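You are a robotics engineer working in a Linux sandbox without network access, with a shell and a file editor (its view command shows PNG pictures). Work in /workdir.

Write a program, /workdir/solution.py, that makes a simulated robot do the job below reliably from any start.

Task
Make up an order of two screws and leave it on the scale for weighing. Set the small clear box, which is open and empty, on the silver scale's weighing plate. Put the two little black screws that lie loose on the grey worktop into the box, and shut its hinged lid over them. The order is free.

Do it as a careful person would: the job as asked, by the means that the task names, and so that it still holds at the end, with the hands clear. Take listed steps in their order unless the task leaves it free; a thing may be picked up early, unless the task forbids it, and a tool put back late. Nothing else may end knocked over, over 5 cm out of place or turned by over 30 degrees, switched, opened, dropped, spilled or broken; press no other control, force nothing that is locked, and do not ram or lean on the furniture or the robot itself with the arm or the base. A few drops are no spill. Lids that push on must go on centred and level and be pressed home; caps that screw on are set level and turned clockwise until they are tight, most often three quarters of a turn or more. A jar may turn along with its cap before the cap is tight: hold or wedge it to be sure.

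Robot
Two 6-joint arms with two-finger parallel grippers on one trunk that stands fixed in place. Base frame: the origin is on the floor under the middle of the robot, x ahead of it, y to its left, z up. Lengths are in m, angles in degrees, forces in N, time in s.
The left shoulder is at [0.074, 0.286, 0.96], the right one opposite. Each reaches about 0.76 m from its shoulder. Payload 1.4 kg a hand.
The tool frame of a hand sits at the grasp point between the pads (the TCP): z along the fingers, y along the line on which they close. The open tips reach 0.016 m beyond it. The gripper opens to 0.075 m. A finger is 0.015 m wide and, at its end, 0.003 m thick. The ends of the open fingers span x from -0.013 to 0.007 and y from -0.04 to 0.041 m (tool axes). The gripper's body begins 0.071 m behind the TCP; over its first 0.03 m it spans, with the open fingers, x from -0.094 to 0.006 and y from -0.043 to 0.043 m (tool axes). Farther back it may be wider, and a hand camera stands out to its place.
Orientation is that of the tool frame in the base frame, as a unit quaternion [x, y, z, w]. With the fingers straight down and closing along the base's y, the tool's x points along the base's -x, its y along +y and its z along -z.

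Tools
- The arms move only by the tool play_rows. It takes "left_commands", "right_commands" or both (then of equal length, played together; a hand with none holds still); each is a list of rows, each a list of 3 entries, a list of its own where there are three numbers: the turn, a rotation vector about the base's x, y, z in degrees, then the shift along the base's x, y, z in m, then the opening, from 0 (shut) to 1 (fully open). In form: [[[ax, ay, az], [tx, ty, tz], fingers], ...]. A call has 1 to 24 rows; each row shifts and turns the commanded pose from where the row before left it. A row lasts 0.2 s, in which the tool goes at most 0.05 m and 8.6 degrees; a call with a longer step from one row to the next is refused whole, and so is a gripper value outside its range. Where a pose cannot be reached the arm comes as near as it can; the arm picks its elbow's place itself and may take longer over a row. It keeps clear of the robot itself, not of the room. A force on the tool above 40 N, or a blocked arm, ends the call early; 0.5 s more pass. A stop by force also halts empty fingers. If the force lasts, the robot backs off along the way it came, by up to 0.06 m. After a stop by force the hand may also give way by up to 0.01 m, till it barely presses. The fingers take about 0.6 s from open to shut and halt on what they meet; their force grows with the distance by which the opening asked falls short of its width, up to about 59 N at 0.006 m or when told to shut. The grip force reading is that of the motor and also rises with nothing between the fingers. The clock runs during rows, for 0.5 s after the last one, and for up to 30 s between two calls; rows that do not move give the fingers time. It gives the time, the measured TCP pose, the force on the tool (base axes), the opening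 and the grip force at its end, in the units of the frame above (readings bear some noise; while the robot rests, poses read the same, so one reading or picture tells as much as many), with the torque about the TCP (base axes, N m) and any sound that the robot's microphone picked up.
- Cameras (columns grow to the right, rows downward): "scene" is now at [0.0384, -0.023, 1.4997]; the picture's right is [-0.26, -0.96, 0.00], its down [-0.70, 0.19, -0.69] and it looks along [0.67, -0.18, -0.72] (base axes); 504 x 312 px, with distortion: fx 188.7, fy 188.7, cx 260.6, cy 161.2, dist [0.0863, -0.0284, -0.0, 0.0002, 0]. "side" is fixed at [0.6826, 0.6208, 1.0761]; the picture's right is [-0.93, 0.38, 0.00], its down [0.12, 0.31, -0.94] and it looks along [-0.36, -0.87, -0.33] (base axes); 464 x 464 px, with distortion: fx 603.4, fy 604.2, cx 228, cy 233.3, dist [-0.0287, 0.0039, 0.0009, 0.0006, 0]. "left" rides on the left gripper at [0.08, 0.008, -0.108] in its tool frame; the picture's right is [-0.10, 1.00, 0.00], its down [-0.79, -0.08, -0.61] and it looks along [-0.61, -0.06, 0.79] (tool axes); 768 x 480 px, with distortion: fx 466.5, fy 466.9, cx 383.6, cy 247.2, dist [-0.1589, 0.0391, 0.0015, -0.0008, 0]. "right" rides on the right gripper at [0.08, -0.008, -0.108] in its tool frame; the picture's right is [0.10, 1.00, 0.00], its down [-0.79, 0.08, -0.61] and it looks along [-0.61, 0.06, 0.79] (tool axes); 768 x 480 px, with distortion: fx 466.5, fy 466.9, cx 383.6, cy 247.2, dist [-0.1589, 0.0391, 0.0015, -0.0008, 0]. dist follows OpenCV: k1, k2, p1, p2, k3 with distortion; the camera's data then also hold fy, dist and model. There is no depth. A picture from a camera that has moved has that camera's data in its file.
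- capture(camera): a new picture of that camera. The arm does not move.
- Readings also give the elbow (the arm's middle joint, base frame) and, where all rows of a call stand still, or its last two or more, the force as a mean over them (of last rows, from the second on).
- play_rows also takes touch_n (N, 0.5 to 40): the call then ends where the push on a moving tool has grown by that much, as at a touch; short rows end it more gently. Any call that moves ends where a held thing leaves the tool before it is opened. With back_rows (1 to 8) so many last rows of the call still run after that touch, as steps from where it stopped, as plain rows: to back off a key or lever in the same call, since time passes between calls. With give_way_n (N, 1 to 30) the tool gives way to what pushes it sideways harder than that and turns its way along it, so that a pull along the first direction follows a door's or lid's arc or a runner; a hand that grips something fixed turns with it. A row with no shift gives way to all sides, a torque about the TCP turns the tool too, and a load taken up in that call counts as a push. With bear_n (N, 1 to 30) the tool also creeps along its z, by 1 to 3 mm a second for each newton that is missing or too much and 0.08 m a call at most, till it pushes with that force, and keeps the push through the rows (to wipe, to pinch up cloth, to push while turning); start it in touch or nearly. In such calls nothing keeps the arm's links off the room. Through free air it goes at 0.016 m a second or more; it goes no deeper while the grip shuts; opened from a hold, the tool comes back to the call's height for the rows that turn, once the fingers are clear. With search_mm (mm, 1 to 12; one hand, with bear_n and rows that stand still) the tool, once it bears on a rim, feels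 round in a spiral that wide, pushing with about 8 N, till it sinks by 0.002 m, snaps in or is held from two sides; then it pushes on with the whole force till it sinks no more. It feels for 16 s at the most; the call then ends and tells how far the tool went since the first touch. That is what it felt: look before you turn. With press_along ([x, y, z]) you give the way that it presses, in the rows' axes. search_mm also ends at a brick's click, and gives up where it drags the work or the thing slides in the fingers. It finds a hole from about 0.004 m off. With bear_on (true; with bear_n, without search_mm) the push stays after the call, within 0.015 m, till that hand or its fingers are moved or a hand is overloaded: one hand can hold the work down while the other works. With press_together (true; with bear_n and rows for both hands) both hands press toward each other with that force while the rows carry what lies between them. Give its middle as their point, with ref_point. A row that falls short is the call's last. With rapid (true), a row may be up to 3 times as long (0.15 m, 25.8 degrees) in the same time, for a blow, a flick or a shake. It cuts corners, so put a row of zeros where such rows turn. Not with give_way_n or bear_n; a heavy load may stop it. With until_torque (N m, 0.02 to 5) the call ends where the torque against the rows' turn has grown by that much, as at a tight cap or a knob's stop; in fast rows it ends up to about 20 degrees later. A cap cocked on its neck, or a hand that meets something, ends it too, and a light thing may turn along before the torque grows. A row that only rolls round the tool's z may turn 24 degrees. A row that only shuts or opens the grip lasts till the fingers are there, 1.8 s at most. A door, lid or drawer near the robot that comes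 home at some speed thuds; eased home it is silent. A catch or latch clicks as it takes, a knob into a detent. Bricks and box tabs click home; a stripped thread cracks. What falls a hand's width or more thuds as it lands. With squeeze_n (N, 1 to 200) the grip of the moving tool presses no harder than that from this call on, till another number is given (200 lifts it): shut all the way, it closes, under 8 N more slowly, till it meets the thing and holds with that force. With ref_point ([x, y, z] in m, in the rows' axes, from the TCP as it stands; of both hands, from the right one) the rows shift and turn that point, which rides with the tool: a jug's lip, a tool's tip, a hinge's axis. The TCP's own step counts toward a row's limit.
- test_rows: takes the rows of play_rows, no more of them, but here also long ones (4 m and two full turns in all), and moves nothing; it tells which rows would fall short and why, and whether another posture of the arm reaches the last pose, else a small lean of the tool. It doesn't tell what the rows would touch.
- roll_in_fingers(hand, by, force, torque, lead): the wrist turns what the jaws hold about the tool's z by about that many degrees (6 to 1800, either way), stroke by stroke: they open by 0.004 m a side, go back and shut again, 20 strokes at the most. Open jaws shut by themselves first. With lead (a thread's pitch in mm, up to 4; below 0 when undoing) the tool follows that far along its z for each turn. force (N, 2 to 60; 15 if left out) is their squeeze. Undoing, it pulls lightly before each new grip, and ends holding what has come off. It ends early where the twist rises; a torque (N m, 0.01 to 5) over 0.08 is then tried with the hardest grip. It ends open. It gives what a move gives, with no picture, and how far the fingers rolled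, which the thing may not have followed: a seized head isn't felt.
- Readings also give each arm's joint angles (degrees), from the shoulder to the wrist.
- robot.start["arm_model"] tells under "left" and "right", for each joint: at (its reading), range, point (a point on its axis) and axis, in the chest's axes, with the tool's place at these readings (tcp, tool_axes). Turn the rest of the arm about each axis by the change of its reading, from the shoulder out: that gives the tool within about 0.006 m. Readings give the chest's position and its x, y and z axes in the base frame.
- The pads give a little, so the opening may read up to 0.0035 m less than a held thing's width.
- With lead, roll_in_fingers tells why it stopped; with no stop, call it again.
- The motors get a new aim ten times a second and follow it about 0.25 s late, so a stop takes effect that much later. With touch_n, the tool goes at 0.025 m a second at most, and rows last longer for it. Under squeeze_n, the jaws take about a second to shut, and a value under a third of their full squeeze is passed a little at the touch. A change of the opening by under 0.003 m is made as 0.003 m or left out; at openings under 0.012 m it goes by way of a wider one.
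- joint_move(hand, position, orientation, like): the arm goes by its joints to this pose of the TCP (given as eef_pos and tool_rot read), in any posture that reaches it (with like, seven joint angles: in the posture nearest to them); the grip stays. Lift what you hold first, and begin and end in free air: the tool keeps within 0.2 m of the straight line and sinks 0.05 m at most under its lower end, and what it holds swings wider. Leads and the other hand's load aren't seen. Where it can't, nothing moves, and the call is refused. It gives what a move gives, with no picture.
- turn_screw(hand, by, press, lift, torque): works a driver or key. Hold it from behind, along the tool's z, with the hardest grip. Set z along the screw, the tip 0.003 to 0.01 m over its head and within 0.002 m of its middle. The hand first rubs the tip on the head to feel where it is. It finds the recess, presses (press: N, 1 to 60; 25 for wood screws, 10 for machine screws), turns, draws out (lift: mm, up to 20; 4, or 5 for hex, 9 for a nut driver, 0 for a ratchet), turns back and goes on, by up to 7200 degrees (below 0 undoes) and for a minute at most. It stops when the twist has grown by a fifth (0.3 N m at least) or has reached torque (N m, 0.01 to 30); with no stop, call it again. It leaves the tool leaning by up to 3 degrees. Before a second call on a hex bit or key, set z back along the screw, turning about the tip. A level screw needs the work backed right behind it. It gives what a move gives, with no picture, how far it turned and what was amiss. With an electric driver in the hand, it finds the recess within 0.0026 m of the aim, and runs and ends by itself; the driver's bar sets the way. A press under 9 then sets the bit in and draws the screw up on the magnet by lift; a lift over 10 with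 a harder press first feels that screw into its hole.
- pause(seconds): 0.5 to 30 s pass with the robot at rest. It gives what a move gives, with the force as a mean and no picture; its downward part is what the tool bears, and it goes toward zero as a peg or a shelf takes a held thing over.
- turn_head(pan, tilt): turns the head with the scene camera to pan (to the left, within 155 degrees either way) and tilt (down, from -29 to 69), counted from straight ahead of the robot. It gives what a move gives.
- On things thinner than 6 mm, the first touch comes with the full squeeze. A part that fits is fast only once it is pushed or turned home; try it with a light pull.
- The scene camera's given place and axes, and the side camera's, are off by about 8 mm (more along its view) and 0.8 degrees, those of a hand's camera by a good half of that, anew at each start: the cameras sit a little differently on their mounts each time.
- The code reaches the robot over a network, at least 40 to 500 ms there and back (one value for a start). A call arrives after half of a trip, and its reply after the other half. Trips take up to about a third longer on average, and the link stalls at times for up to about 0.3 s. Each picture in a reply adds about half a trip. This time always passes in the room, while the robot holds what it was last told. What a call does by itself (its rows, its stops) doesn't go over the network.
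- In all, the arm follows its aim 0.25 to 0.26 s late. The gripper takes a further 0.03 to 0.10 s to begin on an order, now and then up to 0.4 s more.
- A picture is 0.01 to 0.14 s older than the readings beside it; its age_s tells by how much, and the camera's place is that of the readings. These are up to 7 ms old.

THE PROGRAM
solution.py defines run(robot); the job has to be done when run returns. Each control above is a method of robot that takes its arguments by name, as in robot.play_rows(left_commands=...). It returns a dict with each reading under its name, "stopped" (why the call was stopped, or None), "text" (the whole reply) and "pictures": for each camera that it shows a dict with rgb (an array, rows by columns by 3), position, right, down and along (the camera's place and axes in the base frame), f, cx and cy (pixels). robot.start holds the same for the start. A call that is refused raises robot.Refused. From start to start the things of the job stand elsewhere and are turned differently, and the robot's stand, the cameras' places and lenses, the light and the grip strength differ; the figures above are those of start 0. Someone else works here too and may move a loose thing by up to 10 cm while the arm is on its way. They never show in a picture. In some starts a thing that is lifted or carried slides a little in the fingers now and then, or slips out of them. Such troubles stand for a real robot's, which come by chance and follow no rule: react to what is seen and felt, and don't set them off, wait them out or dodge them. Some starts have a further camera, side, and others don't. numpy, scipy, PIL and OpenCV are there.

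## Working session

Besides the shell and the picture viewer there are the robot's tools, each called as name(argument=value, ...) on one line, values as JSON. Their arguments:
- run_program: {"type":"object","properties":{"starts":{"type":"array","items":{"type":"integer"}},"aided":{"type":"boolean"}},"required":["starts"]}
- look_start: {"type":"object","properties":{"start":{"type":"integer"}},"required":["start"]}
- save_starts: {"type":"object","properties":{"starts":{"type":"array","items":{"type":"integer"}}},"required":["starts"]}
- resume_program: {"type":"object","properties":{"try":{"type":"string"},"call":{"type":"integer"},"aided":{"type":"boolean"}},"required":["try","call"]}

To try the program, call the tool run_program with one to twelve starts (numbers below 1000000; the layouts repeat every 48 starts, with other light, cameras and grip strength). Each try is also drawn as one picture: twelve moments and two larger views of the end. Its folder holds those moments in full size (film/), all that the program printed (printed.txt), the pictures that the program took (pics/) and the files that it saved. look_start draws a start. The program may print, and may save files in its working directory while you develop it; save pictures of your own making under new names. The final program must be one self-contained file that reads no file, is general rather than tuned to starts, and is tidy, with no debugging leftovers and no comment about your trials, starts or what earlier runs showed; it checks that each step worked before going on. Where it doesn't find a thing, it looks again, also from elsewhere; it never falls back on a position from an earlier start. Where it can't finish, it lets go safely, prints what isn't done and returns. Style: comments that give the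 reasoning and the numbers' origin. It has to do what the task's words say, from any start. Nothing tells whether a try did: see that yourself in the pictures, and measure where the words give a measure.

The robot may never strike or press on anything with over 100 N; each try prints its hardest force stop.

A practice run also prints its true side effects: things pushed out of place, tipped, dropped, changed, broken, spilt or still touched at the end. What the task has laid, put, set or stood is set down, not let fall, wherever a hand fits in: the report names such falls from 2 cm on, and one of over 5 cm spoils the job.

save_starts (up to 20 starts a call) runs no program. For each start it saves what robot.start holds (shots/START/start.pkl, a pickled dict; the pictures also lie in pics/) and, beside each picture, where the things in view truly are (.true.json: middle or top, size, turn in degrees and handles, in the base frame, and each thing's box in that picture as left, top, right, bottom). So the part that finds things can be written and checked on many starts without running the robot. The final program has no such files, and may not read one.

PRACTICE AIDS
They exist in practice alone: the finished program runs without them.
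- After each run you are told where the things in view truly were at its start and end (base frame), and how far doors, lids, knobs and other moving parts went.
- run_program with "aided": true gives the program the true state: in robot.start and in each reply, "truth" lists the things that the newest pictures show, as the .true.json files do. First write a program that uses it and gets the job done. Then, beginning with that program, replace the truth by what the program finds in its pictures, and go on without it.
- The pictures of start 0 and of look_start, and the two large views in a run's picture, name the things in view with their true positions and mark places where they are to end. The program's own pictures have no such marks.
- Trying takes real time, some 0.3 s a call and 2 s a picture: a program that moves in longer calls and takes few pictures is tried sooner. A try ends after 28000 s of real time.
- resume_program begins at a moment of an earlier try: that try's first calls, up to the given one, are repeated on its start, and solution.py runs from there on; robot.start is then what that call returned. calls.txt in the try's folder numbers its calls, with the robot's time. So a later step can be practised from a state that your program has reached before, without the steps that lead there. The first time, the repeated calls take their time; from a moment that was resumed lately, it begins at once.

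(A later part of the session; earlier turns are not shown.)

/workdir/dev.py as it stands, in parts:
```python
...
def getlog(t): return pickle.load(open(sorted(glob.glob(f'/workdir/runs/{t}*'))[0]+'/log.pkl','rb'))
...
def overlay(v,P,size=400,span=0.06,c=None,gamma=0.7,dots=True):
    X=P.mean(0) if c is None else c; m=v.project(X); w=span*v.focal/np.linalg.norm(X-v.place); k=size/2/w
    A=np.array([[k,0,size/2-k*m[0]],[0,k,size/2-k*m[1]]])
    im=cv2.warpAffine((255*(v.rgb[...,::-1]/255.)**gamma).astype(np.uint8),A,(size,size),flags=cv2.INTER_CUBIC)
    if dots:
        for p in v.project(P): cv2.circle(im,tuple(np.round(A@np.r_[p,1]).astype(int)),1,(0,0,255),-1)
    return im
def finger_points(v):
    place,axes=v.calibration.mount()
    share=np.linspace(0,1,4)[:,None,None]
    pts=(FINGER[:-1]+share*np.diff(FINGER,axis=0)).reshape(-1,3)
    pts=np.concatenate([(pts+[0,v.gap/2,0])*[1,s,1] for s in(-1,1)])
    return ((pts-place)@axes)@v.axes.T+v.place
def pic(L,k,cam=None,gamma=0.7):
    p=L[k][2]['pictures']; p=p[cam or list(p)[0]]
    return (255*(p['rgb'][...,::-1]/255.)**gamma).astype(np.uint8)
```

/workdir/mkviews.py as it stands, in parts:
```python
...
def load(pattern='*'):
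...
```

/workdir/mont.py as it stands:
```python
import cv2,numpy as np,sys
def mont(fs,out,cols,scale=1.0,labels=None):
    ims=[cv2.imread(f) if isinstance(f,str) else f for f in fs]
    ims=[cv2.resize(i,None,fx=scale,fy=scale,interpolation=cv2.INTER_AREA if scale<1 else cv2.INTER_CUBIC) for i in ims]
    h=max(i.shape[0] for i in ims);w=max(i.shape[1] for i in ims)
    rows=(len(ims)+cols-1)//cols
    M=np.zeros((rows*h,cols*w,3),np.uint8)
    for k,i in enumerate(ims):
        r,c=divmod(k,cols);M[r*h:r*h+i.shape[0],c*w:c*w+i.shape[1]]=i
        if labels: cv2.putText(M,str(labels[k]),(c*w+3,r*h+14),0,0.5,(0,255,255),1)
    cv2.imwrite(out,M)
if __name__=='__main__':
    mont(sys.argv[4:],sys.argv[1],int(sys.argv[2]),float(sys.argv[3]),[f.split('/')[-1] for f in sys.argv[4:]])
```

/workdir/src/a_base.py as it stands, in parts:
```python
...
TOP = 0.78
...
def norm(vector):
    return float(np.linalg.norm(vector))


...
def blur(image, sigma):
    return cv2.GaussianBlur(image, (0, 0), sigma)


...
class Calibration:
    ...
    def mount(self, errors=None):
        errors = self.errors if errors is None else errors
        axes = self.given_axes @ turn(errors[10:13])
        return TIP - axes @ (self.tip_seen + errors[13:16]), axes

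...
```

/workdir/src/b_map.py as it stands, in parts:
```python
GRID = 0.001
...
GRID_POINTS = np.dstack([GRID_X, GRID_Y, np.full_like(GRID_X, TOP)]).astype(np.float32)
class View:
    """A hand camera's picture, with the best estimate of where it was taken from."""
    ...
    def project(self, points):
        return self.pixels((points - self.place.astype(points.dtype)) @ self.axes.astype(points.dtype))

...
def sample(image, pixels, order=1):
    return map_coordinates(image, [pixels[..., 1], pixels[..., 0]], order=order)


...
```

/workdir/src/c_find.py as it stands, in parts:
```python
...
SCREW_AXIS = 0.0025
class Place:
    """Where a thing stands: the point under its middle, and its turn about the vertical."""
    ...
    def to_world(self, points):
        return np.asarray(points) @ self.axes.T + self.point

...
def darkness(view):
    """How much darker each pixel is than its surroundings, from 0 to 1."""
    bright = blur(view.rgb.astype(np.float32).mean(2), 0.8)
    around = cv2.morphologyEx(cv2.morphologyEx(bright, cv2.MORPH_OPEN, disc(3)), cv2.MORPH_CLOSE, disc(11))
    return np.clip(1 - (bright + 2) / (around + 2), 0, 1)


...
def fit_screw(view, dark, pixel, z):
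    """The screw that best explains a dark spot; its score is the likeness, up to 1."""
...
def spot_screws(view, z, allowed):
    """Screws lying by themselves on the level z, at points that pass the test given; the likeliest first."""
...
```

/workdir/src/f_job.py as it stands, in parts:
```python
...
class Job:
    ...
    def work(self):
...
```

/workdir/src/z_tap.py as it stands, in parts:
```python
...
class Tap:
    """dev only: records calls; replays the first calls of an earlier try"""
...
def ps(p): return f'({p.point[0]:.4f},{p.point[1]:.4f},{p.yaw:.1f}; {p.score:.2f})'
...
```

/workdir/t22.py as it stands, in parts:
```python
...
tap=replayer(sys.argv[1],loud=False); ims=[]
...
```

run_program(starts=[66,93,89,79])

```text
start 66: the program ran to its end; ended at 158 s after 99 calls; force stops 0; side effects: none; picture: runs/037_start66/film.png
truly, at the start (base frame, m): clear screw box middle [0.536, -0.184, 0.785], turned 41.0 degrees; kitchen scale pan top [0.617, 0.082, 0.798], turned -135.0 degrees; motor screw middle [0.451, 0.088, 0.783], turned 51.0 degrees; screw box top [0.536, -0.184, 0.784], turned 41.0 degrees; motor screw middle [0.644, 0.242, 0.783], turned 110.0 degrees; screw box lid middle [0.515, -0.159, 0.8], turned to 150.0 degrees (shut 0.0, open 150.0); kitchen scale tare button middle [0.504, 0.117, 0.799], slid to -0.0 (shut 0.0, open 0.002); kitchen scale middle [0.604, 0.095, 0.789], turned -135.0 degrees
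truly, at the end (base frame, m): clear screw box middle [0.604, 0.074, 0.803], turned 154.0 degrees; kitchen scale pan top [0.617, 0.082, 0.798], turned -135.0 degrees; motor screw middle [0.595, 0.083, 0.805], turned 77.0 degrees; screw box top [0.604, 0.074, 0.802], turned 154.0 degrees; motor screw middle [0.618, 0.076, 0.805], turned 69.0 degrees; screw box lid middle [0.604, 0.074, 0.81], turned to 0.0 degrees (shut 0.0, open 150.0); kitchen scale tare button middle [0.504, 0.117, 0.799], slid to -0.0 (shut 0.0, open 0.002); top right parts cabinet drawer middle [0.657, -0.213, 1.015], slid to 0.0 (shut 0.0, open 0.125); middle right parts cabinet drawer middle [0.657, -0.213, 0.917], slid to 0.0 (shut 0.0, open 0.125); motor screw middle [0.638, -0.194, 0.795], turned -115.0 degrees; bottom right parts cabinet drawer middle [0.657, -0.213, 0.82], slid to 0.0 (shut 0.0, open 0.125); motor screw middle [0.656, -0.211, 0.795], turned -115.0 degrees; kitchen scale middle [0.604, 0.095, 0.789], turned -135.0 degrees
truly, parts that move: screw box lid turns from 0 (shut) to 150 (open) degrees: 150 at the start, 0 to 150 on the way, 0 at the end; kitchen scale tare button slides from 0 (shut) to 2 (open) mm: -0 at the start, -0 to -0 on the way, -0 at the end; top right parts cabinet drawer slides from 0 (shut) to 125 (open) mm: 0 at the start, 0 to 0 on the way, 0 at the end; middle right parts cabinet drawer slides from 0 (shut) to 125 (open) mm: 0 at the start, 0 to 0 on the way, 0 at the end; bottom right parts cabinet drawer slides from 0 (shut) to 125 (open) mm: 0 at the start, 0 to 0 on the way, 0 at the end; top third parts cabinet drawer slides from 0 (shut) to 125 (open) mm: 0 at the start, 0 to 0 on the way, 0 at the end; middle third parts cabinet drawer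 slides from 0 (shut) to 125 (open) mm: 0 at the start, 0 to 0 on the way, 0 at the end; bottom third parts cabinet drawer slides from 0 (shut) to 125 (open) mm: 0 at the start, 0 to 0 on the way, 0 at the end
#22 stopped in row 3 (right hand): the held thing left the tool; the comma

start 93: the program ran to its end; ended at 302 s after 162 calls; force stops 0; side effects: none; picture: runs/037_start93/film.png
truly, at the start (base frame, m): clear screw box middle [0.534, -0.24, 0.785], turned 32.0 degrees; kitchen scale pan top [0.636, -0.057, 0.798], turned -135.0 degrees; motor screw middle [0.369, -0.122, 0.783], turned 6.0 degrees; screw box top [0.534, -0.24, 0.784], turned 32.0 degrees; motor screw middle [0.707, 0.19, 0.783], turned 55.0 degrees; screw box lid middle [0.517, -0.212, 0.8], turned to 150.0 degrees (shut 0.0, open 150.0); kitchen scale tare button middle [0.524, -0.022, 0.799], slid to -0.0 (shut 0.0, open 0.002); top right parts cabinet drawer middle [0.657, -0.283, 1.015], slid to 0.0 (shut 0.0, open 0.125); middle right parts cabinet drawer middle [0.657, -0.283, 0.917], slid to 0.0 (shut 0.0, open 0.125); bottom right parts cabinet drawer middle [0.657, -0.283, 0.82], slid to 0.0 (shut 0.0, open 0.125); kitchen scale middle [0.624, -0.044, 0.789], turned -135.0 degrees; top third parts cabinet drawer middle [0.726, -0.215, 1.015], slid to 0.0 (shut 0.0, open 0.125); middle third parts cabinet drawer middle [0.726, -0.215, 0.917], slid to 0.0 (shut 0.0, open 0.125); bottom third parts cabinet drawer middle [0.726, -0.215, 0.82], slid to 0.0 (shut 0.0, open 0.125)
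truly, at the end (base frame, m): clear screw box middle [0.621, -0.033, 0.803], turned 152.0 degrees; kitchen scale pan top [0.636, -0.057, 0.798], turned -135.0 degrees; motor screw middle [0.61, -0.024, 0.805], turned -67.0 degrees; screw box top [0.621, -0.033, 0.802], turned 152.0 degrees; motor screw middle [0.712, 0.194, 0.782], turned 80.0 degrees; screw box lid middle [0.605, -0.062, 0.818], turned to 150.0 degrees (shut 0.0, open 150.0); top right parts cabinet drawer middle [0.657, -0.283, 1.015], slid to 0.0 (shut 0.0, open 0.125); middle right parts cabinet drawer middle [0.657, -0.283, 0.917], slid to 0.0 (shut 0.0, open 0.125); bottom right parts cabinet drawer middle [0.657, -0.283, 0.82], slid to 0.0 (shut 0.0, open 0.125); kitchen scale tare button middle [0.524, -0.022, 0.799], slid to -0.0 (shut 0.0, open 0.002); top third parts cabinet drawer middle [0.726, -0.215, 1.015], slid to 0.0 (shut 0.0, open 0.125); middle third parts cabinet drawer middle [0.726, -0.215, 0.917], slid to 0.0 (shut 0.0, open 0.125)
truly, parts that move: screw box lid turns from 0 (shut) to 150 (open) degrees: 150 at the start, 150 to 150 on the way, 150 at the end; kitchen scale tare button slides from 0 (shut) to 2 (open) mm: -0 at the start, -0 to -0 on the way, -0 at the end; top right parts cabinet drawer slides from 0 (shut) to 125 (open) mm: 0 at the start, 0 to 0 on the way, 0 at the end; middle right parts cabinet drawer slides from 0 (shut) to 125 (open) mm: 0 at the start, 0 to 0 on the way, 0 at the end; bottom right parts cabinet drawer slides from 0 (shut) to 125 (open) mm: 0 at the start, 0 to 0 on the way, 0 at the end; top third parts cabinet drawer slides from 0 (shut) to 125 (open) mm: 0 at the start, 0 to 0 on the way, 0 at the end; middle third parts cabinet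 drawer slides from 0 (shut) to 125 (open) mm: 0 at the start, 0 to 0 on the way, 0 at the end; bottom third parts cabinet drawer slides from 0 (shut) to 125 (open) mm: 0 at the start, 0 to 0 on the way, 0 at the end
#60 the screw isn't gripped as meant
#68 the screw isn't where it was
#75 the screw isn't where it was
#80 the screw isn't where it was
#85 the screw isn't where it was
#90 the screw isn't where it was
#95 the screw isn't where it was
#100 the screw isn't where it was
#105 the screw isn't where it was
#110 the screw isn't where it was
#115 the screw isn't where it was
#120 the screw isn't where it was
#125 the screw isn't where it was
#130 the screw isn't where it was
Stopped, as the box is out of reach. Not done: put both screws in; shut the lid.

start 89: the program ran to its end; ended at 346 s after 201 calls; force stops 0; side effects: none; picture: runs/037_start89/film.png
truly, at the start (base frame, m): clear screw box middle [0.584, -0.135, 0.785], turned -162.0 degrees; kitchen scale pan top [0.595, 0.06, 0.798], turned -90.0 degrees; motor screw middle [0.397, -0.161, 0.783], turned 75.0 degrees; screw box top [0.584, -0.135, 0.784], turned -162.0 degrees; motor screw middle [0.632, 0.248, 0.783], turned 170.0 degrees; screw box lid middle [0.594, -0.166, 0.8], turned to 150.0 degrees (shut 0.0, open 150.0); kitchen scale tare button middle [0.491, 0.005, 0.799], slid to -0.0 (shut 0.0, open 0.002); kitchen scale middle [0.577, 0.06, 0.789], turned -90.0 degrees; top drawer middle [0.561, 0.06, 0.668], slid to 0.0 (shut 0.0, open 0.365); top second parts cabinet drawer middle [0.765, 0.108, 1.015], slid to 0.0 (shut 0.0, open 0.125)
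truly, at the end (base frame, m): clear screw box middle [0.574, 0.048, 0.803], turned -138.0 degrees; kitchen scale pan top [0.595, 0.06, 0.798], turned -90.0 degrees; motor screw middle [0.449, -0.163, 0.783], turned -137.0 degrees; screw box top [0.574, 0.048, 0.802], turned -138.0 degrees; motor screw middle [0.638, 0.243, 0.783], turned -174.0 degrees; screw box lid middle [0.596, 0.024, 0.818], turned to 149.6 degrees (shut 0.0, open 150.0); kitchen scale tare button middle [0.491, 0.005, 0.799], slid to -0.0 (shut 0.0, open 0.002); kitchen scale middle [0.577, 0.06, 0.789], turned -90.0 degrees; bench brush middle [0.3, 0.64, 0.764], turned -80.0 degrees; cell tester middle [0.45, 0.62, 0.765], turned -99.0 degrees; steel parts dish middle [0.595, 0.5, 0.767], turned -90.0 degrees
truly, parts that move: screw box lid turns from 0 (shut) to 150 (open) degrees: 150 at the start, 149.4 to 150 on the way, 149.6 at the end; kitchen scale tare button slides from 0 (shut) to 2 (open) mm: -0 at the start, -0 to -0 on the way, -0 at the end; top drawer slides from 0 (shut) to 365 (open) mm: 0 at the start, 0 to 0 on the way, 0 at the end; top second parts cabinet drawer slides from 0 (shut) to 125 (open) mm: 0 at the start, 0 to 0 on the way, 0 at the end; top right parts cabinet drawer slides from 0 (shut) to 125 (open) mm: 0 at the start, 0 to 0 on the way, 0 at the end; middle right parts cabinet drawer slides from 0 (shut) to 125 (open) mm: 0 at the start, 0 to 0 on the way, 0 at the end; bottom right parts cabinet drawer slides from 0 (shut) to 125 (open) mm: 0 at the start, 0 to 0 on the way, 0 at the end; middle third parts cabinet drawer slides from 0 (shut) to 125 (open) mm: 0 at the start, 0 to 0 on the way, 0 at the end
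#33 the screw isn't where it was
#42 the screw isn't gripped as meant
#51 stopped in row 2 (left hand): the held thing left the tool; the comman
#59 the screw isn't where it was
#64 the screw isn't where it was
#69 the screw isn't where it was
#74 the screw isn't where it was
#79 the screw isn't where it was
#84 the screw isn't where it was
#89 the screw isn't where it was
#96 the screw isn't where it was
#101 the screw isn't where it was
#108 the screw isn't where it was
#113 the screw isn't where it was
#120 the screw isn't where it was
#125 the screw isn't where it was
#132 the screw isn't where it was
#139 the screw isn't where it was
#146 the screw isn't where it was
#153 the screw isn't where it was
#160 the screw isn't where it was
#167 the screw isn't where it was
#174 the screw isn't where it was
#179 the screw isn't where it was
#184 the screw isn't where it was
#189 the screw isn't where it was
#194 the screw isn't where it was
#199 the screw isn't where it was
Stopped, as too many steps went wrong. Not done: put both screws in; shut the lid.

start 79: the program ran to its end; ended at 153 s after 86 calls; force stops 0; side effects: none; picture: runs/037_start79/film.png
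truly, at the start (base frame, m): clear screw box middle [0.566, -0.096, 0.785], turned 178.0 degrees; kitchen scale pan top [0.594, 0.06, 0.798], turned -90.0 degrees; motor screw middle [0.619, -0.123, 0.783], turned -99.0 degrees; screw box top [0.566, -0.096, 0.784], turned 178.0 degrees; screw box lid middle [0.565, -0.128, 0.8], turned to 150.0 degrees (shut 0.0, open 150.0); kitchen scale tare button middle [0.49, 0.005, 0.799], slid to -0.0 (shut 0.0, open 0.002); kitchen scale middle [0.576, 0.06, 0.789], turned -90.0 degrees; top drawer middle [0.561, 0.06, 0.668], slid to 0.0 (shut 0.0, open 0.365)
truly, at the end (base frame, m): clear screw box middle [0.593, 0.049, 0.803], turned -150.0 degrees; kitchen scale pan top [0.594, 0.06, 0.798], turned -90.0 degrees; motor screw middle [0.575, 0.048, 0.805], turned -55.0 degrees; screw box top [0.593, 0.049, 0.802], turned -150.0 degrees; motor screw middle [0.598, 0.061, 0.805], turned -119.0 degrees; screw box lid middle [0.593, 0.049, 0.81], turned to -0.0 degrees (shut 0.0, open 150.0); bench brush middle [0.3, 0.64, 0.764], turned -80.0 degrees; kitchen scale tare button middle [0.49, 0.005, 0.799], slid to -0.0 (shut 0.0, open 0.002); cell tester middle [0.45, 0.62, 0.765], turned -99.0 degrees; kitchen scale middle [0.576, 0.06, 0.789], turned -90.0 degrees; steel parts dish middle [0.595, 0.5, 0.767], turned -90.0 degrees; aa battery middle [0.544, 0.6, 0.757], turned -70.0 degrees
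truly, parts that move: screw box lid turns from 0 (shut) to 150 (open) degrees: 150 at the start, 0 to 150 on the way, -0 at the end; kitchen scale tare button slides from 0 (shut) to 2 (open) mm: -0 at the start, -0 to -0 on the way, -0 at the end; top drawer slides from 0 (shut) to 365 (open) mm: 0 at the start, 0 to 0 on the way, 0 at the end; top right parts cabinet drawer slides from 0 (shut) to 125 (open) mm: 0 at the start, 0 to 0 on the way, 0 at the end; middle right parts cabinet drawer slides from 0 (shut) to 125 (open) mm: 0 at the start, 0 to 0 on the way, 0 at the end; bottom right parts cabinet drawer slides from 0 (shut) to 125 (open) mm: 0 at the start, 0 to 0 on the way, 0 at the end; middle third parts cabinet drawer slides from 0 (shut) to 125 (open) mm: 0 at the start, 0 to 0 on the way, 0 at the end; top third parts cabinet drawer slides from 0 (shut) to 125 (open) mm: 0 at the start, 0 to 0 on the way, 0 at the end
```

```bash
cd /workdir && sed 's/ F \[[^]]*\]//; s/  */ /g' runs/037_start93/notes.txt | cut -c1-150 | awk -F'[# ]' '$2>=44 && $2<=86'; echo; sed 's/ F \[[^]]*\]//; s/  */ /g' runs/037_start89/notes.txt | cut -c1-150 | awk -F'[# ]' '$2>=28 && $2<=70'; cat pv.py
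```

```text
#47 look r 126 [-2.7 -0.5 -0.9] 
#47 box (0.6274,-0.0458,150.1; 0.74) 150.0 
#47 inside (0.6184,-0.0358,-60.0; 0.78) 
#47 screw (0.7186,0.1743,55.0; 0.97) <9.2 left [717. 175. 780.] h-25 l45 b0 True> 
#50 look l 169 [-1.3 -0.8 2.3] 
#50 seen (0.7164,0.1754,60.0; 0.85) 
#53 hop [-0.4 0. 2.9] 
#54 look l 84 [-3.5 2. 1.5] 
#54 miss [-2.8 1.3 2.1] 
#55 hop [-0.1 -0. 1.5] 
#56 look l 90 [-4. 2.5 1.8] 
#56 miss [-0.9 0.2 1.8] 
#57 hop [2.3 0.9 1.3] 
#58 hop [-0. 0.1 1.6] 
#59 look l 84 [-3.6 2. 2. ] 
#59 miss [ 0.3 -0.2 1.8] 
#60 shut [ 0.3 -1.2 1.7] gap 0.0069 0.0 
#60 SETBACK the screw isn't gripped as meant 
#65 screw (0.7164,0.1754,60.0; 0.85) <9.4 left [715. 176. 780.] h-25 l45 b0 True> 
#68 look l 169 [-1.7 -0.8 1.5] 
#68 seen None 
#68 SETBACK the screw isn't where it was 
#72 look l 275 [-0.2 0.8 1. ] 
#72 inside 
#72 screw (0.7228,0.1755,60.0; 0.97) <10.8 left [721. 176. 780.] h-20 l45 b0 True> 
#75 look l 197 [-1.8 -0.8 2.2] 
#75 seen None 
#75 SETBACK the screw isn't where it was 
#78 look l 326 [0.3 0.3 1.8] 
#78 inside 
#78 screw (0.7227,0.1756,60.0; 0.97) <10.5 left [721. 176. 780.] h-20 l45 b0 True> 
#80 look l 245 [-1.9 -0.6 2.3] 
#80 seen None 
#80 SETBACK the screw isn't where it was 
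#83 look l 336 [0.1 0.9 1.9] 
#83 inside 
#83 screw (0.7226,0.1757,60.0; 0.97) <10.5 left [721. 176. 780.] h-20 l45 b0 True> 
#85 look l 317 [-2.2 -0.8 2.3] 
#85 seen None 
#85 SETBACK the screw isn't where it was 

#31 look r 137 [-1.2 0.6 -0.5] 
#31 box (0.5790,0.0702,-136.8; 0.67) 150.0 
#31 screw (0.4102,-0.1462,75.0; 0.97) <1.3 right [ 405. -145. 780.] h-15 l5 b0 True> 
#33 look r 194 [-1.7 0.6 1.3] 
#33 seen None 
#33 SETBACK the screw isn't where it was 
#34 screw (0.6271,0.2723,170.0; 0.96) <12.1 left [628. 272. 780.] h0 l40 b0 False> 
#37 look l 134 [-0.4 1. -0. ] 
#37 seen (0.6261,0.2729,175.0; 0.79) 
#39 hop [1.5 0.7 1.5] 
#40 hop [ 0. -0.9 1.1] 
#41 look l 105 [-0.4 0.3 0.3] 
#41 miss [-0.1 -1.6 1.4] 
#42 shut [ 1.7 -1.5 1.9] gap 0.0038 0.2 
#42 SETBACK the screw isn't gripped as meant 
#44 screw (0.6261,0.2729,175.0; 0.79) <12.0 left [627. 272. 780.] h5 l40 b0 False> 
#46 look l 127 [-0.6 0.7 -1.2] 
#46 seen (0.6303,0.2704,-175.0; 0.70) 
#48 hop [-0.2 0.4 -0. ] 
#49 look l 79 [-0.4 -1.7 0.1] 
#49 miss [-0.1 -2.1 1.3] 
#50 shut [ 0.2 -1.8 1.4] gap 0.0045 6.8 
#51 !! stopped in row 2 (left hand): the held thing left the tool; the commanded pose is now the measured one
#51 SETBACK stopped in row 2 (left hand): the held thing left the tool; the commanded pose is now the measured one 
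#55 look l 167 [-0.4 -1.2 -0. ] 
#55 inside 
#57 look l 103 [-0.3 0.7 0.2] 
#57 inside 
#57 screw (0.6338,0.2677,-165.0; 0.91) <12.5 left [635. 268. 780.] h5 l45 b0 False> 
#59 look l 195 [-0.5 0.3 -0.7] 
#59 seen None 
#59 SETBACK the screw isn't where it was 
#62 look l 159 [-0.6 -0.3 -0.6] 
#62 inside 
#62 screw (0.6343,0.2681,-170.0; 0.88) <12.5 left [636. 269. 780.] h-0 l45 b0 False> 
#64 look l 232 [-0.4 0.8 -0.3] 
#64 seen None 
#64 SETBACK the screw isn't where it was 
#67 look l 152 [-0.8 -0.7 0. ] 
#67 inside 
#67 screw (0.6341,0.2680,-170.0; 0.88) <12.5 left [635. 269. 780.] h-0 l45 b0 False> 
#69 look l 256 [-0.3 0.5 -0.2] 
#69 seen None 
#69 SETBACK the screw isn't where it was 
exec(open('/workdir/dev.py').read())
L=getlog(sys.argv[1]); ks=[int(k) for k in sys.argv[4:]] or [k for k,e in enumerate(L) if e[0]=='capture']
mont([pic(L,k) for k in ks],'/workdir/v/a.png',int(sys.argv[2]),float(sys.argv[3]),ks)
```

```bash
cd /workdir && python3 - <<'E'
exec(open('/workdir/dev.py').read())
A=getlog('037_start93'); B=getlog('037_start89')
ims=[pic(A,k) for k in (50,59,68)]+[pic(B,k) for k in (37,41,59)]
mont(ims,'/workdir/v/a.png',3,0.8,[50,59,68,37,41,59])
E
```

```text
(no output)
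```

View /workdir/v/a.png

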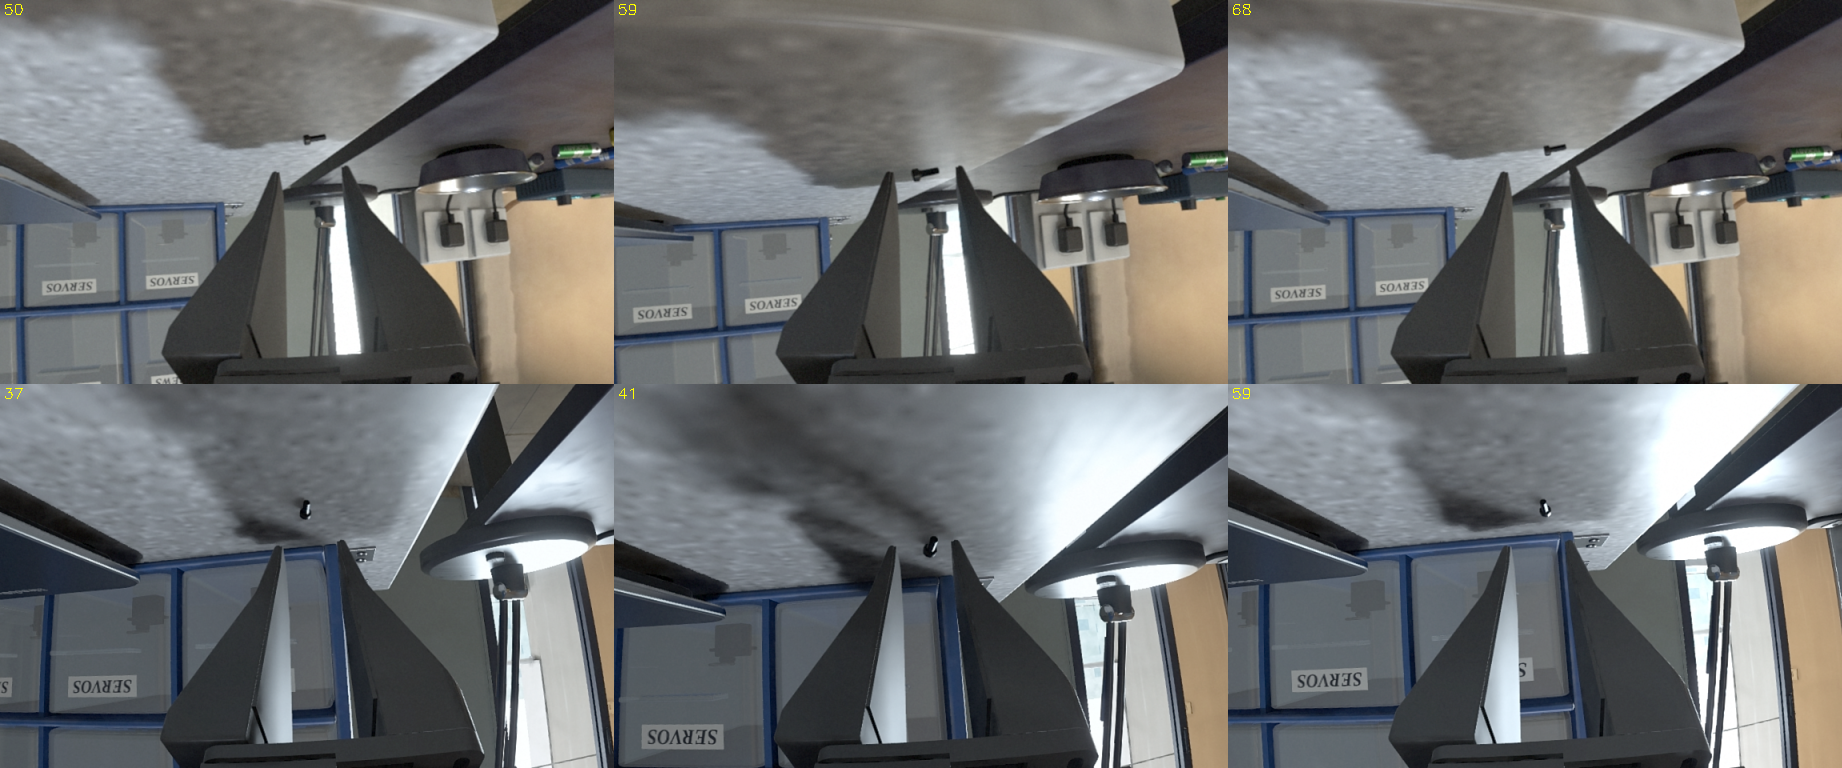

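```bash
cd /workdir && cat t22.py; cat > t23.py <<'E'
exec(open('/workdir/dev.py').read())
# replay a try, keep the views by call number
def views_of(t,upto):
    L=getlog(t); tap=Tap(None,L,len(L)-1); tap.loud=False
    job=Job(tap); V={}
    old=job.map.add
    def add(v):
        old(v); V[len(tap.log)-1]=v
        if len(tap.log)-1>=upto: raise EOFError
    job.map.add=add
    try: job.work()
    except EOFError: pass
    return job,V
if __name__=='__main__':
  job,V=views_of(sys.argv[1],int(sys.argv[2]))
  for v in V.values(): v.speckle=None
  pickle.dump((job.room,V),open(f'/tmp/V_{sys.argv[1]}.pkl','wb'))
E
(python3 t23.py 037_start93 76 &  python3 t23.py 037_start89 70; wait); ls -la /tmp/V_*
```

```text
exec(open('/workdir/dev.py').read())
tap=replayer(sys.argv[1],loud=False); ims=[]
orig=scale_is_missing
def scale_is_missing(v,S):
    O=scale_outline(0.004); ev=Evidence([v],edge_field,S.point); R=ev.refine(O,S)
    t,s=ev.at(R.to_world(O[:,:3]),O[:,3:]@R.axes.T); d=v.place-S.point
    r=orig(v,S)
    print(len(tap.log)-1,v.matches,'share %.2f score %.2f shift %.1f el %.0f'%(s.mean(),t.sum()/max(s.sum(),1),norm(R.point-S.point)*1000,np.degrees(np.arcsin(d[2]/norm(d)))),r)
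    if r:
        im=v.rgb[...,::-1].copy()
        for P,c in((S,(0,0,255)),(R,(0,255,0))):
            for p in v.project(P.to_world(O[:,:3])): cv2.circle(im,tuple(p.round().astype(int)),2,c,-1)
        ims.append(im)
    return r
try: _run(tap)
except (EOFError,AssertionError): pass
if ims: mont(ims,'/workdir/v/a.png',2,0.9,list(range(len(ims))))
-rw-r--r-- 1 agent agent 65536899 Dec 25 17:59 /tmp/V_037_start89.pkl
-rw-r--r-- 1 agent agent 61681989 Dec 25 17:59 /tmp/V_037_start93.pkl
```

```bash
cd /workdir && cat > t24.py <<'E'
exec(open('/workdir/dev.py').read())
ims=[];lab=[]
for t,P,ks in(('037_start93',(0.72,0.175),(50,54,56,59,68,72,75)),('037_start89',(0.63,0.27),(37,41,46,49,57,59,64))):
    room,V=pickle.load(open(f'/tmp/V_{t}.pkl','rb'))
    for k in ks:
        v=V[k]; P3=np.r_[P,TOP]
        S=spot_screws(v,TOP,lambda p:np.linalg.norm(p-P3,axis=1)<0.03)
        dark=darkness(v); c=v.project(P3+[0,0,0.002]).round().astype(int)
        w=dark[c[1]-30:c[1]+30,c[0]-40:c[0]+40]; 
        m=np.argwhere(w>0.4).mean(0)[::-1]+c-[40,30]
        F=fit_screw(v,dark,m,TOP)
        sp=sample(cv2.blur(v.worktop.astype(np.float32),(50,50)),(P3[None,:2]-GRID_POINTS[0,0,:2])/GRID)
        d=v.place-P3
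        print(t,k,[ps(s) for s in S],ps(F),'speck',sp,'el',round(np.degrees(np.arcsin(d[2]/norm(d)))),round(norm(d),3))
        a=overlay(v,F.point[None]+[0,0,0.002],200,0.015,dots=False); 
        v2=View.__new__(View); v2.__dict__=dict(v.__dict__); v2.rgb=np.dstack([255*(1-dark)]*3)
        ims.append(np.r_[a,overlay(v2,F.point[None]+[0,0,0.002],200,0.015,dots=False,gamma=1)]); lab.append(k)
mont(ims,'/workdir/v/a.png',7,1,lab)
E
python3 t24.py
```

```text
037_start93 50 ['(0.7164,0.1754,60.0; 0.85)'] (0.7655,0.1663,95.0; 0.42) speck [0.51] el 17 0.184
037_start93 54 ['(0.7157,0.1761,60.0; 0.77)'] (0.7156,0.1762,70.0; 0.89) speck [0.46] el 11 0.154
037_start93 56 ['(0.7158,0.1761,60.0; 0.75)'] (0.7162,0.1757,70.0; 0.89) speck [0.47] el 11 0.152
037_start93 59 ['(0.7158,0.1761,60.0; 0.72)'] (0.7163,0.1760,70.0; 0.82) speck [0.47] el 11 0.151
037_start93 68 [] (0.7225,0.1759,70.0; 0.71) speck [0.49] el 16 0.18
037_start93 72 ['(0.7228,0.1755,60.0; 0.97)'] (0.7228,0.1755,60.0; 0.97) speck [0.66] el 38 0.288
037_start93 75 [] (0.7208,0.1766,70.0; 0.74) speck [0.54] el 18 0.177
037_start89 37 ['(0.6261,0.2729,175.0; 0.79)'] (0.6272,0.2730,175.0; 0.79) speck [0.61] el 24 0.171
037_start89 41 [] (0.6277,0.2728,175.0; 0.73) speck [0.4] el 18 0.143
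037_start89 46 ['(0.6303,0.2704,-175.0; 0.70)'] (0.6312,0.2705,-175.0; 0.72) speck [0.69] el 24 0.172
037_start89 49 [] (0.6393,0.2799,-165.0; 0.50) speck [0.59] el 13 0.138
037_start89 57 ['(0.6338,0.2677,-165.0; 0.91)'] (0.6338,0.2677,-165.0; 0.91) speck [0.71] el 44 0.258
037_start89 59 [] (0.6332,0.2681,-175.0; 0.68) speck [0.73] el 20 0.166
037_start89 64 [] (0.6333,0.2678,-170.0; 0.57) speck [0.73] el 20 0.166
```

View /workdir/v/a.png

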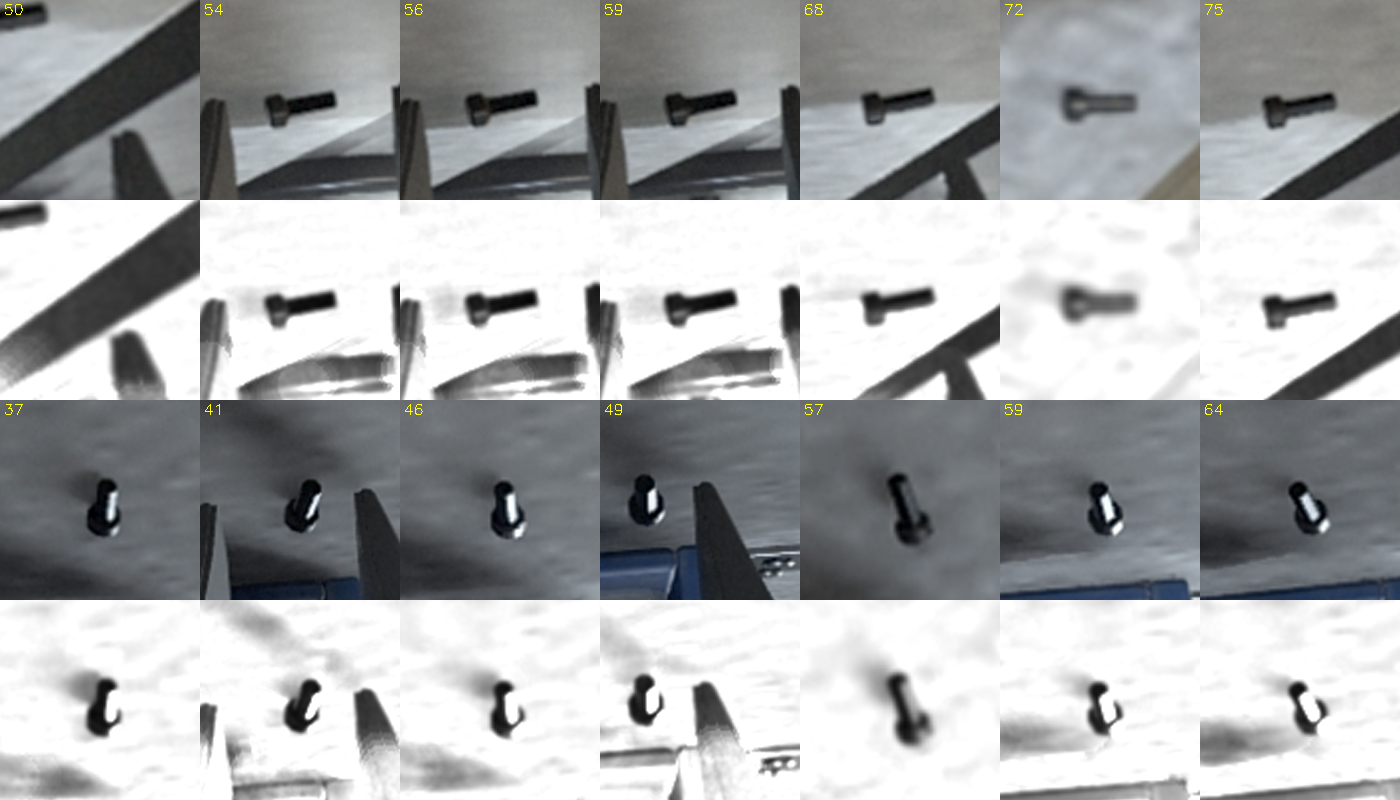

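```bash
cd /workdir && cat > t24.py <<'E'
exec(open('/workdir/dev.py').read())
ims=[];lab=[]
for t,S,ks in(('037_start93',Place(0.7164,0.1754,TOP,60),(54,59)),('037_start89',Place(0.6261,0.2729,TOP,175),(41,))):
    room,V=pickle.load(open(f'/tmp/V_{t}.pkl','rb'))
    for k in ks:
        v=V[k]; FP=finger_points(v)
        ring=np.radians(np.arange(0,360,45))
        SP=S.to_world([(x,r*np.cos(a),SCREW_AXIS-0.1*x+r*np.sin(a)) for x,r in((-0.0055,0.00275),(-0.0025,0.00275),(0.0055,0.0015)) for a in ring])
        place,axes=v.calibration.mount()
        tips=((np.array([[0.006,s*v.gap/2,0.016] for s in(-1,1)])-place)@axes)@v.axes.T+v.place
        print(t,k,(tips-S.point)*1000,v.calibration.errors[13:]*1000, v.joints)
        ims.append(overlay(v,np.r_[FP,SP],600,0.017,c=S.point)); lab.append(k)
mont(ims,'/workdir/v/a.png',3,1,lab)
E
python3 t24.py; grep -E "^#(5[3-9]|60) " runs/037_start93/notes.txt | head -3; python3 - <<'E'
import pickle
L=pickle.load(open('/workdir/runs/037_start93/log.pkl','rb'))
for k in range(50,61):
    r=L[k][2]; print(k,L[k][0],r.get('left_eef_pos'),r.get('left_contact_force'),r.get('left_joint angles'))
E
```

```text
037_start93 54 [[-8.51 -7.52  1.62]
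 [ 1.8  14.59  1.58]] [ 0.08 -0.41  0.85] [  7.21  74.99  36.48  27.18  78.32 -11.61]
037_start93 59 [[ -6.27 -10.21   1.31]
 [  4.11  11.87   1.33]] [ 0.08 -0.41  0.85] [  7.42  76.17  34.5   27.47  78.27 -11.67]
037_start89 41 [[  2.43 -12.16   1.14]
 [  0.66   8.26   1.09]] [ 0.06 -0.19  0.46] [ 5.44 50.28 82.18  6.43 92.47  7.98]
#53 hop [-0.4  0.   2.9] 
#54 look l 84 [-3.5  2.   1.5] 
#54 miss [-2.8  1.3  2.1] 
50 capture None None None
51 play_rows [0.6974, 0.1964, 0.7933] [-0.7, 1.2, 1.3] [7.0, 72.7, 0.0, 39.5, 26.9, 78.0, -12.0]
52 pause [0.6973, 0.1963, 0.7933] [-4.5, 0.4, 0.9] [7.0, 72.7, 0.0, 39.5, 26.9, 78.0, -12.0]
53 play_rows [0.7023, 0.1938, 0.7868] [2.0, 1.0, 2.3] [7.2, 75.1, 0.0, 36.2, 27.3, 78.3, -11.6]
54 capture None None None
55 play_rows [0.7043, 0.1914, 0.7862] [-5.1, 2.0, 2.8] [7.4, 76.4, 0.0, 33.9, 28.3, 78.6, -11.6]
56 capture None None None
57 play_rows [0.7074, 0.1907, 0.7855] [-15.8, 3.2, 3.9] [7.5, 76.9, 0.0, 33.2, 27.7, 78.7, -11.7]
58 play_rows [0.705, 0.191, 0.7859] [-8.1, 1.8, 2.9] [7.4, 76.1, 0.0, 34.6, 27.4, 78.3, -11.7]
59 capture None None None
60 play_rows [0.7051, 0.1902, 0.7858] [-5.1, 0.6, 3.5] [7.4, 76.3, 0.0, 34.3, 27.5, 78.0, -11.6]
```

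View /workdir/v/a.png

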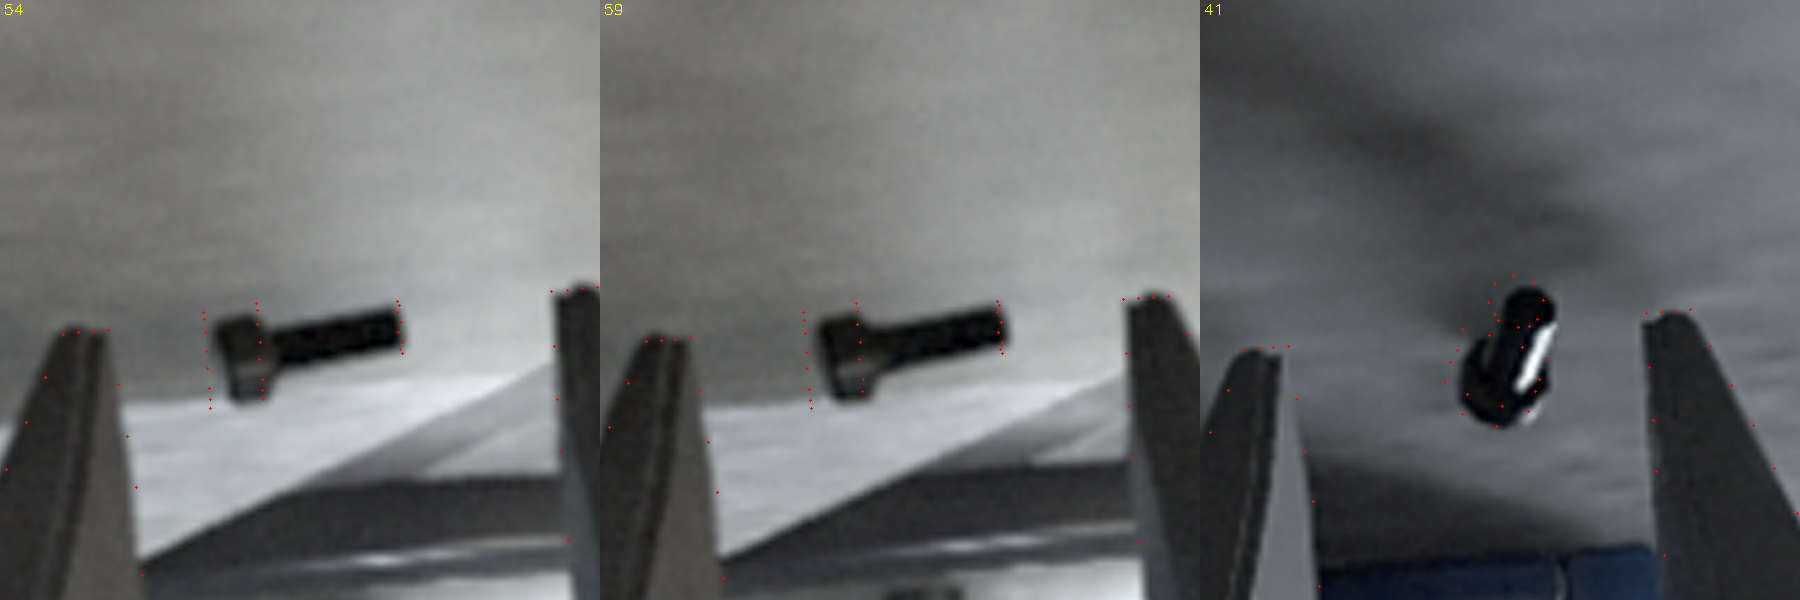

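```bash
cd /workdir && cat mkviews.py; ls -la *.pkl /tmp/*.pkl 2>/dev/null | head -30; ls runs | tr '\n' ' '; du -sh runs; df -h /workdir | tail -1; cat exp/h2.py
```

```text
# rebuild the views of aided tries (pose-adjusted), with the truth beside each; cached in v/views/
exec(open('/workdir/dev.py').read())
class Fake:
    def __init__(s,st): s.start=st
def build(t):
    L=getlog(t); j=Job(Fake(L[0][2])); arms={a.name:a for a in j.arms}; shots=[]; gap={}
    for k,(n,kw,r) in enumerate(L):
        for h in arms:
            if h+'_finger_gap' in r: gap[h]=r[h+'_finger_gap']
        if n=='capture' and kw['camera'] in arms: h=kw['camera']; shots.append((k,h,(r['pictures'][h],arms[h].calibration,gap[h]),r.get('truth')))
    for part in (shots[:3],shots[3:6]): measure_fingertips([View(*s[2]) for s in part])
    V=[View(*s[2]) for s in shots[:6]]; j.map.begin(V)
    scale=find_scale(V); cab=find_cabinet(V,scale)
    for s in shots[6:]: v=View(*s[2]); j.map.add(v); V.append(v)
    T0=[t for s in shots[:6] for t in s[3] or [] if t['name']=='kitchen scale'][0]
    true=Place(*T0['centre'][:2],PLATE,T0['yaw']+90)
    conv=lambda c,z,yaw:Place(*scale.to_world(true.to_local([*c[:2],PLATE]))[:2],z,yaw+scale.yaw-true.yaw)
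    out=[]
    for v,s in zip(V,shots):
        g=lambda n:[t for t in s[3] if t['name']==n]
        b=g('clear screw box'); lid=g('screw box lid')
        box=conv(b[0]['centre'],TOP if b[0]['centre'][2]<0.79 else PLATE,b[0]['yaw']) if b and b[0]['centre'][2]<0.806 and b[0]['tilt']<5 else None
        scr=[conv(t['centre'],t['centre'][2]-0.003,t['yaw']) for t in g('motor screw') if t['centre'][2]<0.85]
        d=dict(v.__dict__); d.pop('calibration'); d.pop('speckle'); d.pop('grey'); d['worktop']=np.packbits(d['worktop']); d.pop('seen')
        out.append(dict(t=t,k=s[0],hand=s[1],view=d,box=box and (*box.point,box.yaw),lid=lid[0]['now'] if lid else None,scr=[(*p.point,p.yaw) for p in scr],scale=(*scale.point,scale.yaw),cab=cab and (*cab.point,cab.yaw)))
    pickle.dump(out,open(f'/workdir/v/views/{t}.pkl','wb'))
def load(pattern='*'):
    for f in sorted(glob.glob(f'/workdir/v/views/{pattern}.pkl')):
        for e in pickle.load(open(f,'rb')):
            v=View.__new__(View); v.__dict__.update(e['view']); v.grey=np.log(v.rgb.astype(np.float32).mean(2)+8)
            v.worktop=np.unpackbits(v.worktop)[:GRID_X.size].reshape(GRID_X.shape)>0
            e['view']=v
            for k in('box','scale','cab'): e[k]=e[k] and Place(*e[k])
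            e['scr']=[Place(*s) for s in e['scr']]
            yield e
if __name__=='__main__' and sys.argv[0].endswith('mkviews.py'):
    os.makedirs('/workdir/v/views',exist_ok=True)
    for p in sys.argv[1:]:
        for d in sorted(glob.glob(f'/workdir/runs/{p}*')):
            t=os.path.basename(d)
            if not os.path.exists(f'/workdir/v/views/{t}.pkl'): build(t+'/' if 0 else t)
-rw-r--r-- 1 agent agent 65536899 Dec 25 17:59 /tmp/V_037_start89.pkl
-rw-r--r-- 1 agent agent 61681989 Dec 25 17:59 /tmp/V_037_start93.pkl
004_start2 005_start9 006_start21 006_start43 006_start8 007_start8 008_start8 009_start8 010_start8 011_start8 012_start8 013_start8 014_start12 014_start18 014_start45 014_start7 015_start8 016_start8 017_start8 018_start0 018_start3 018_start42 018_start8 019_start18 019_start3 019_start31 019_start43 019_start45 019_start7 020_start18 020_start31 020_start45 020_start7 021_start31 021_start7 022_start43 022_start8 023_start31 023_start43 024_start3 024_start43 025_start31 025_start43 026_start3 026_start43 027_start50 027_start55 027_start66 027_start93 028_start66 028_start93 029_start50 029_start66 030_start66 031_start66 032_start66 033_start66 034_start66 034_start93 035_start66 035_start93 036_start66 036_start93 037_start66 037_start79 037_start89 037_start93 3.3G	runs
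/dev/vda        252G  5.4G   76G   7% /
def main(robot):
    rng = np.random.default_rng(1)
    j = Job(robot); j.survey(); room = j.room; arm = j.arms[1]
    for dist, lean in ((0.565, 28), (0.63, 45), (0.5, 12)):
        for b in np.arange(-20, 20, 2):
            p = np.r_[(arm.shoulder + dist * ahead(b))[:2], TOP]
            if scale_distance(room.scale, p) > 0.06: break
        base = Pose(p, b + 10, lean, gap=0.024)
        j.bring(arm, base.backed(0.035)); arm.follow([base.raised(0.008)], 0.008)
        R = turn([0, 0, base.heading]); res = {}
        for trial in range(6):
            for share in (None, 1.0, 0.5):
                grip = base.shifted(R @ [rng.uniform(-0.002, 0.002), rng.uniform(-0.002, 0.002), 0])
                arm.follow([grip.raised(0.006), grip.raised(-0.002)], 0.003, push=True)
                m0 = (arm.measured().tip - grip.tip) @ R * 1000
                if share: arm.relax(share)
                m = (arm.measured().tip - grip.tip) @ R * 1000
                arm.grip(0.011, squeeze_n=4); m2 = (arm.measured().tip - grip.tip) @ R * 1000
                arm.grip(0.024, squeeze_n=200)
                res.setdefault(share, []).append(np.r_[m0, m - m0, m2 - m])
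        np.set_printoptions(precision=1)
        for share, r in res.items(): out('T', lean, share, 'mean', np.mean(r, 0), 'sd', np.std(r, 0))
        arm.rise(TOP + 0.04)
```

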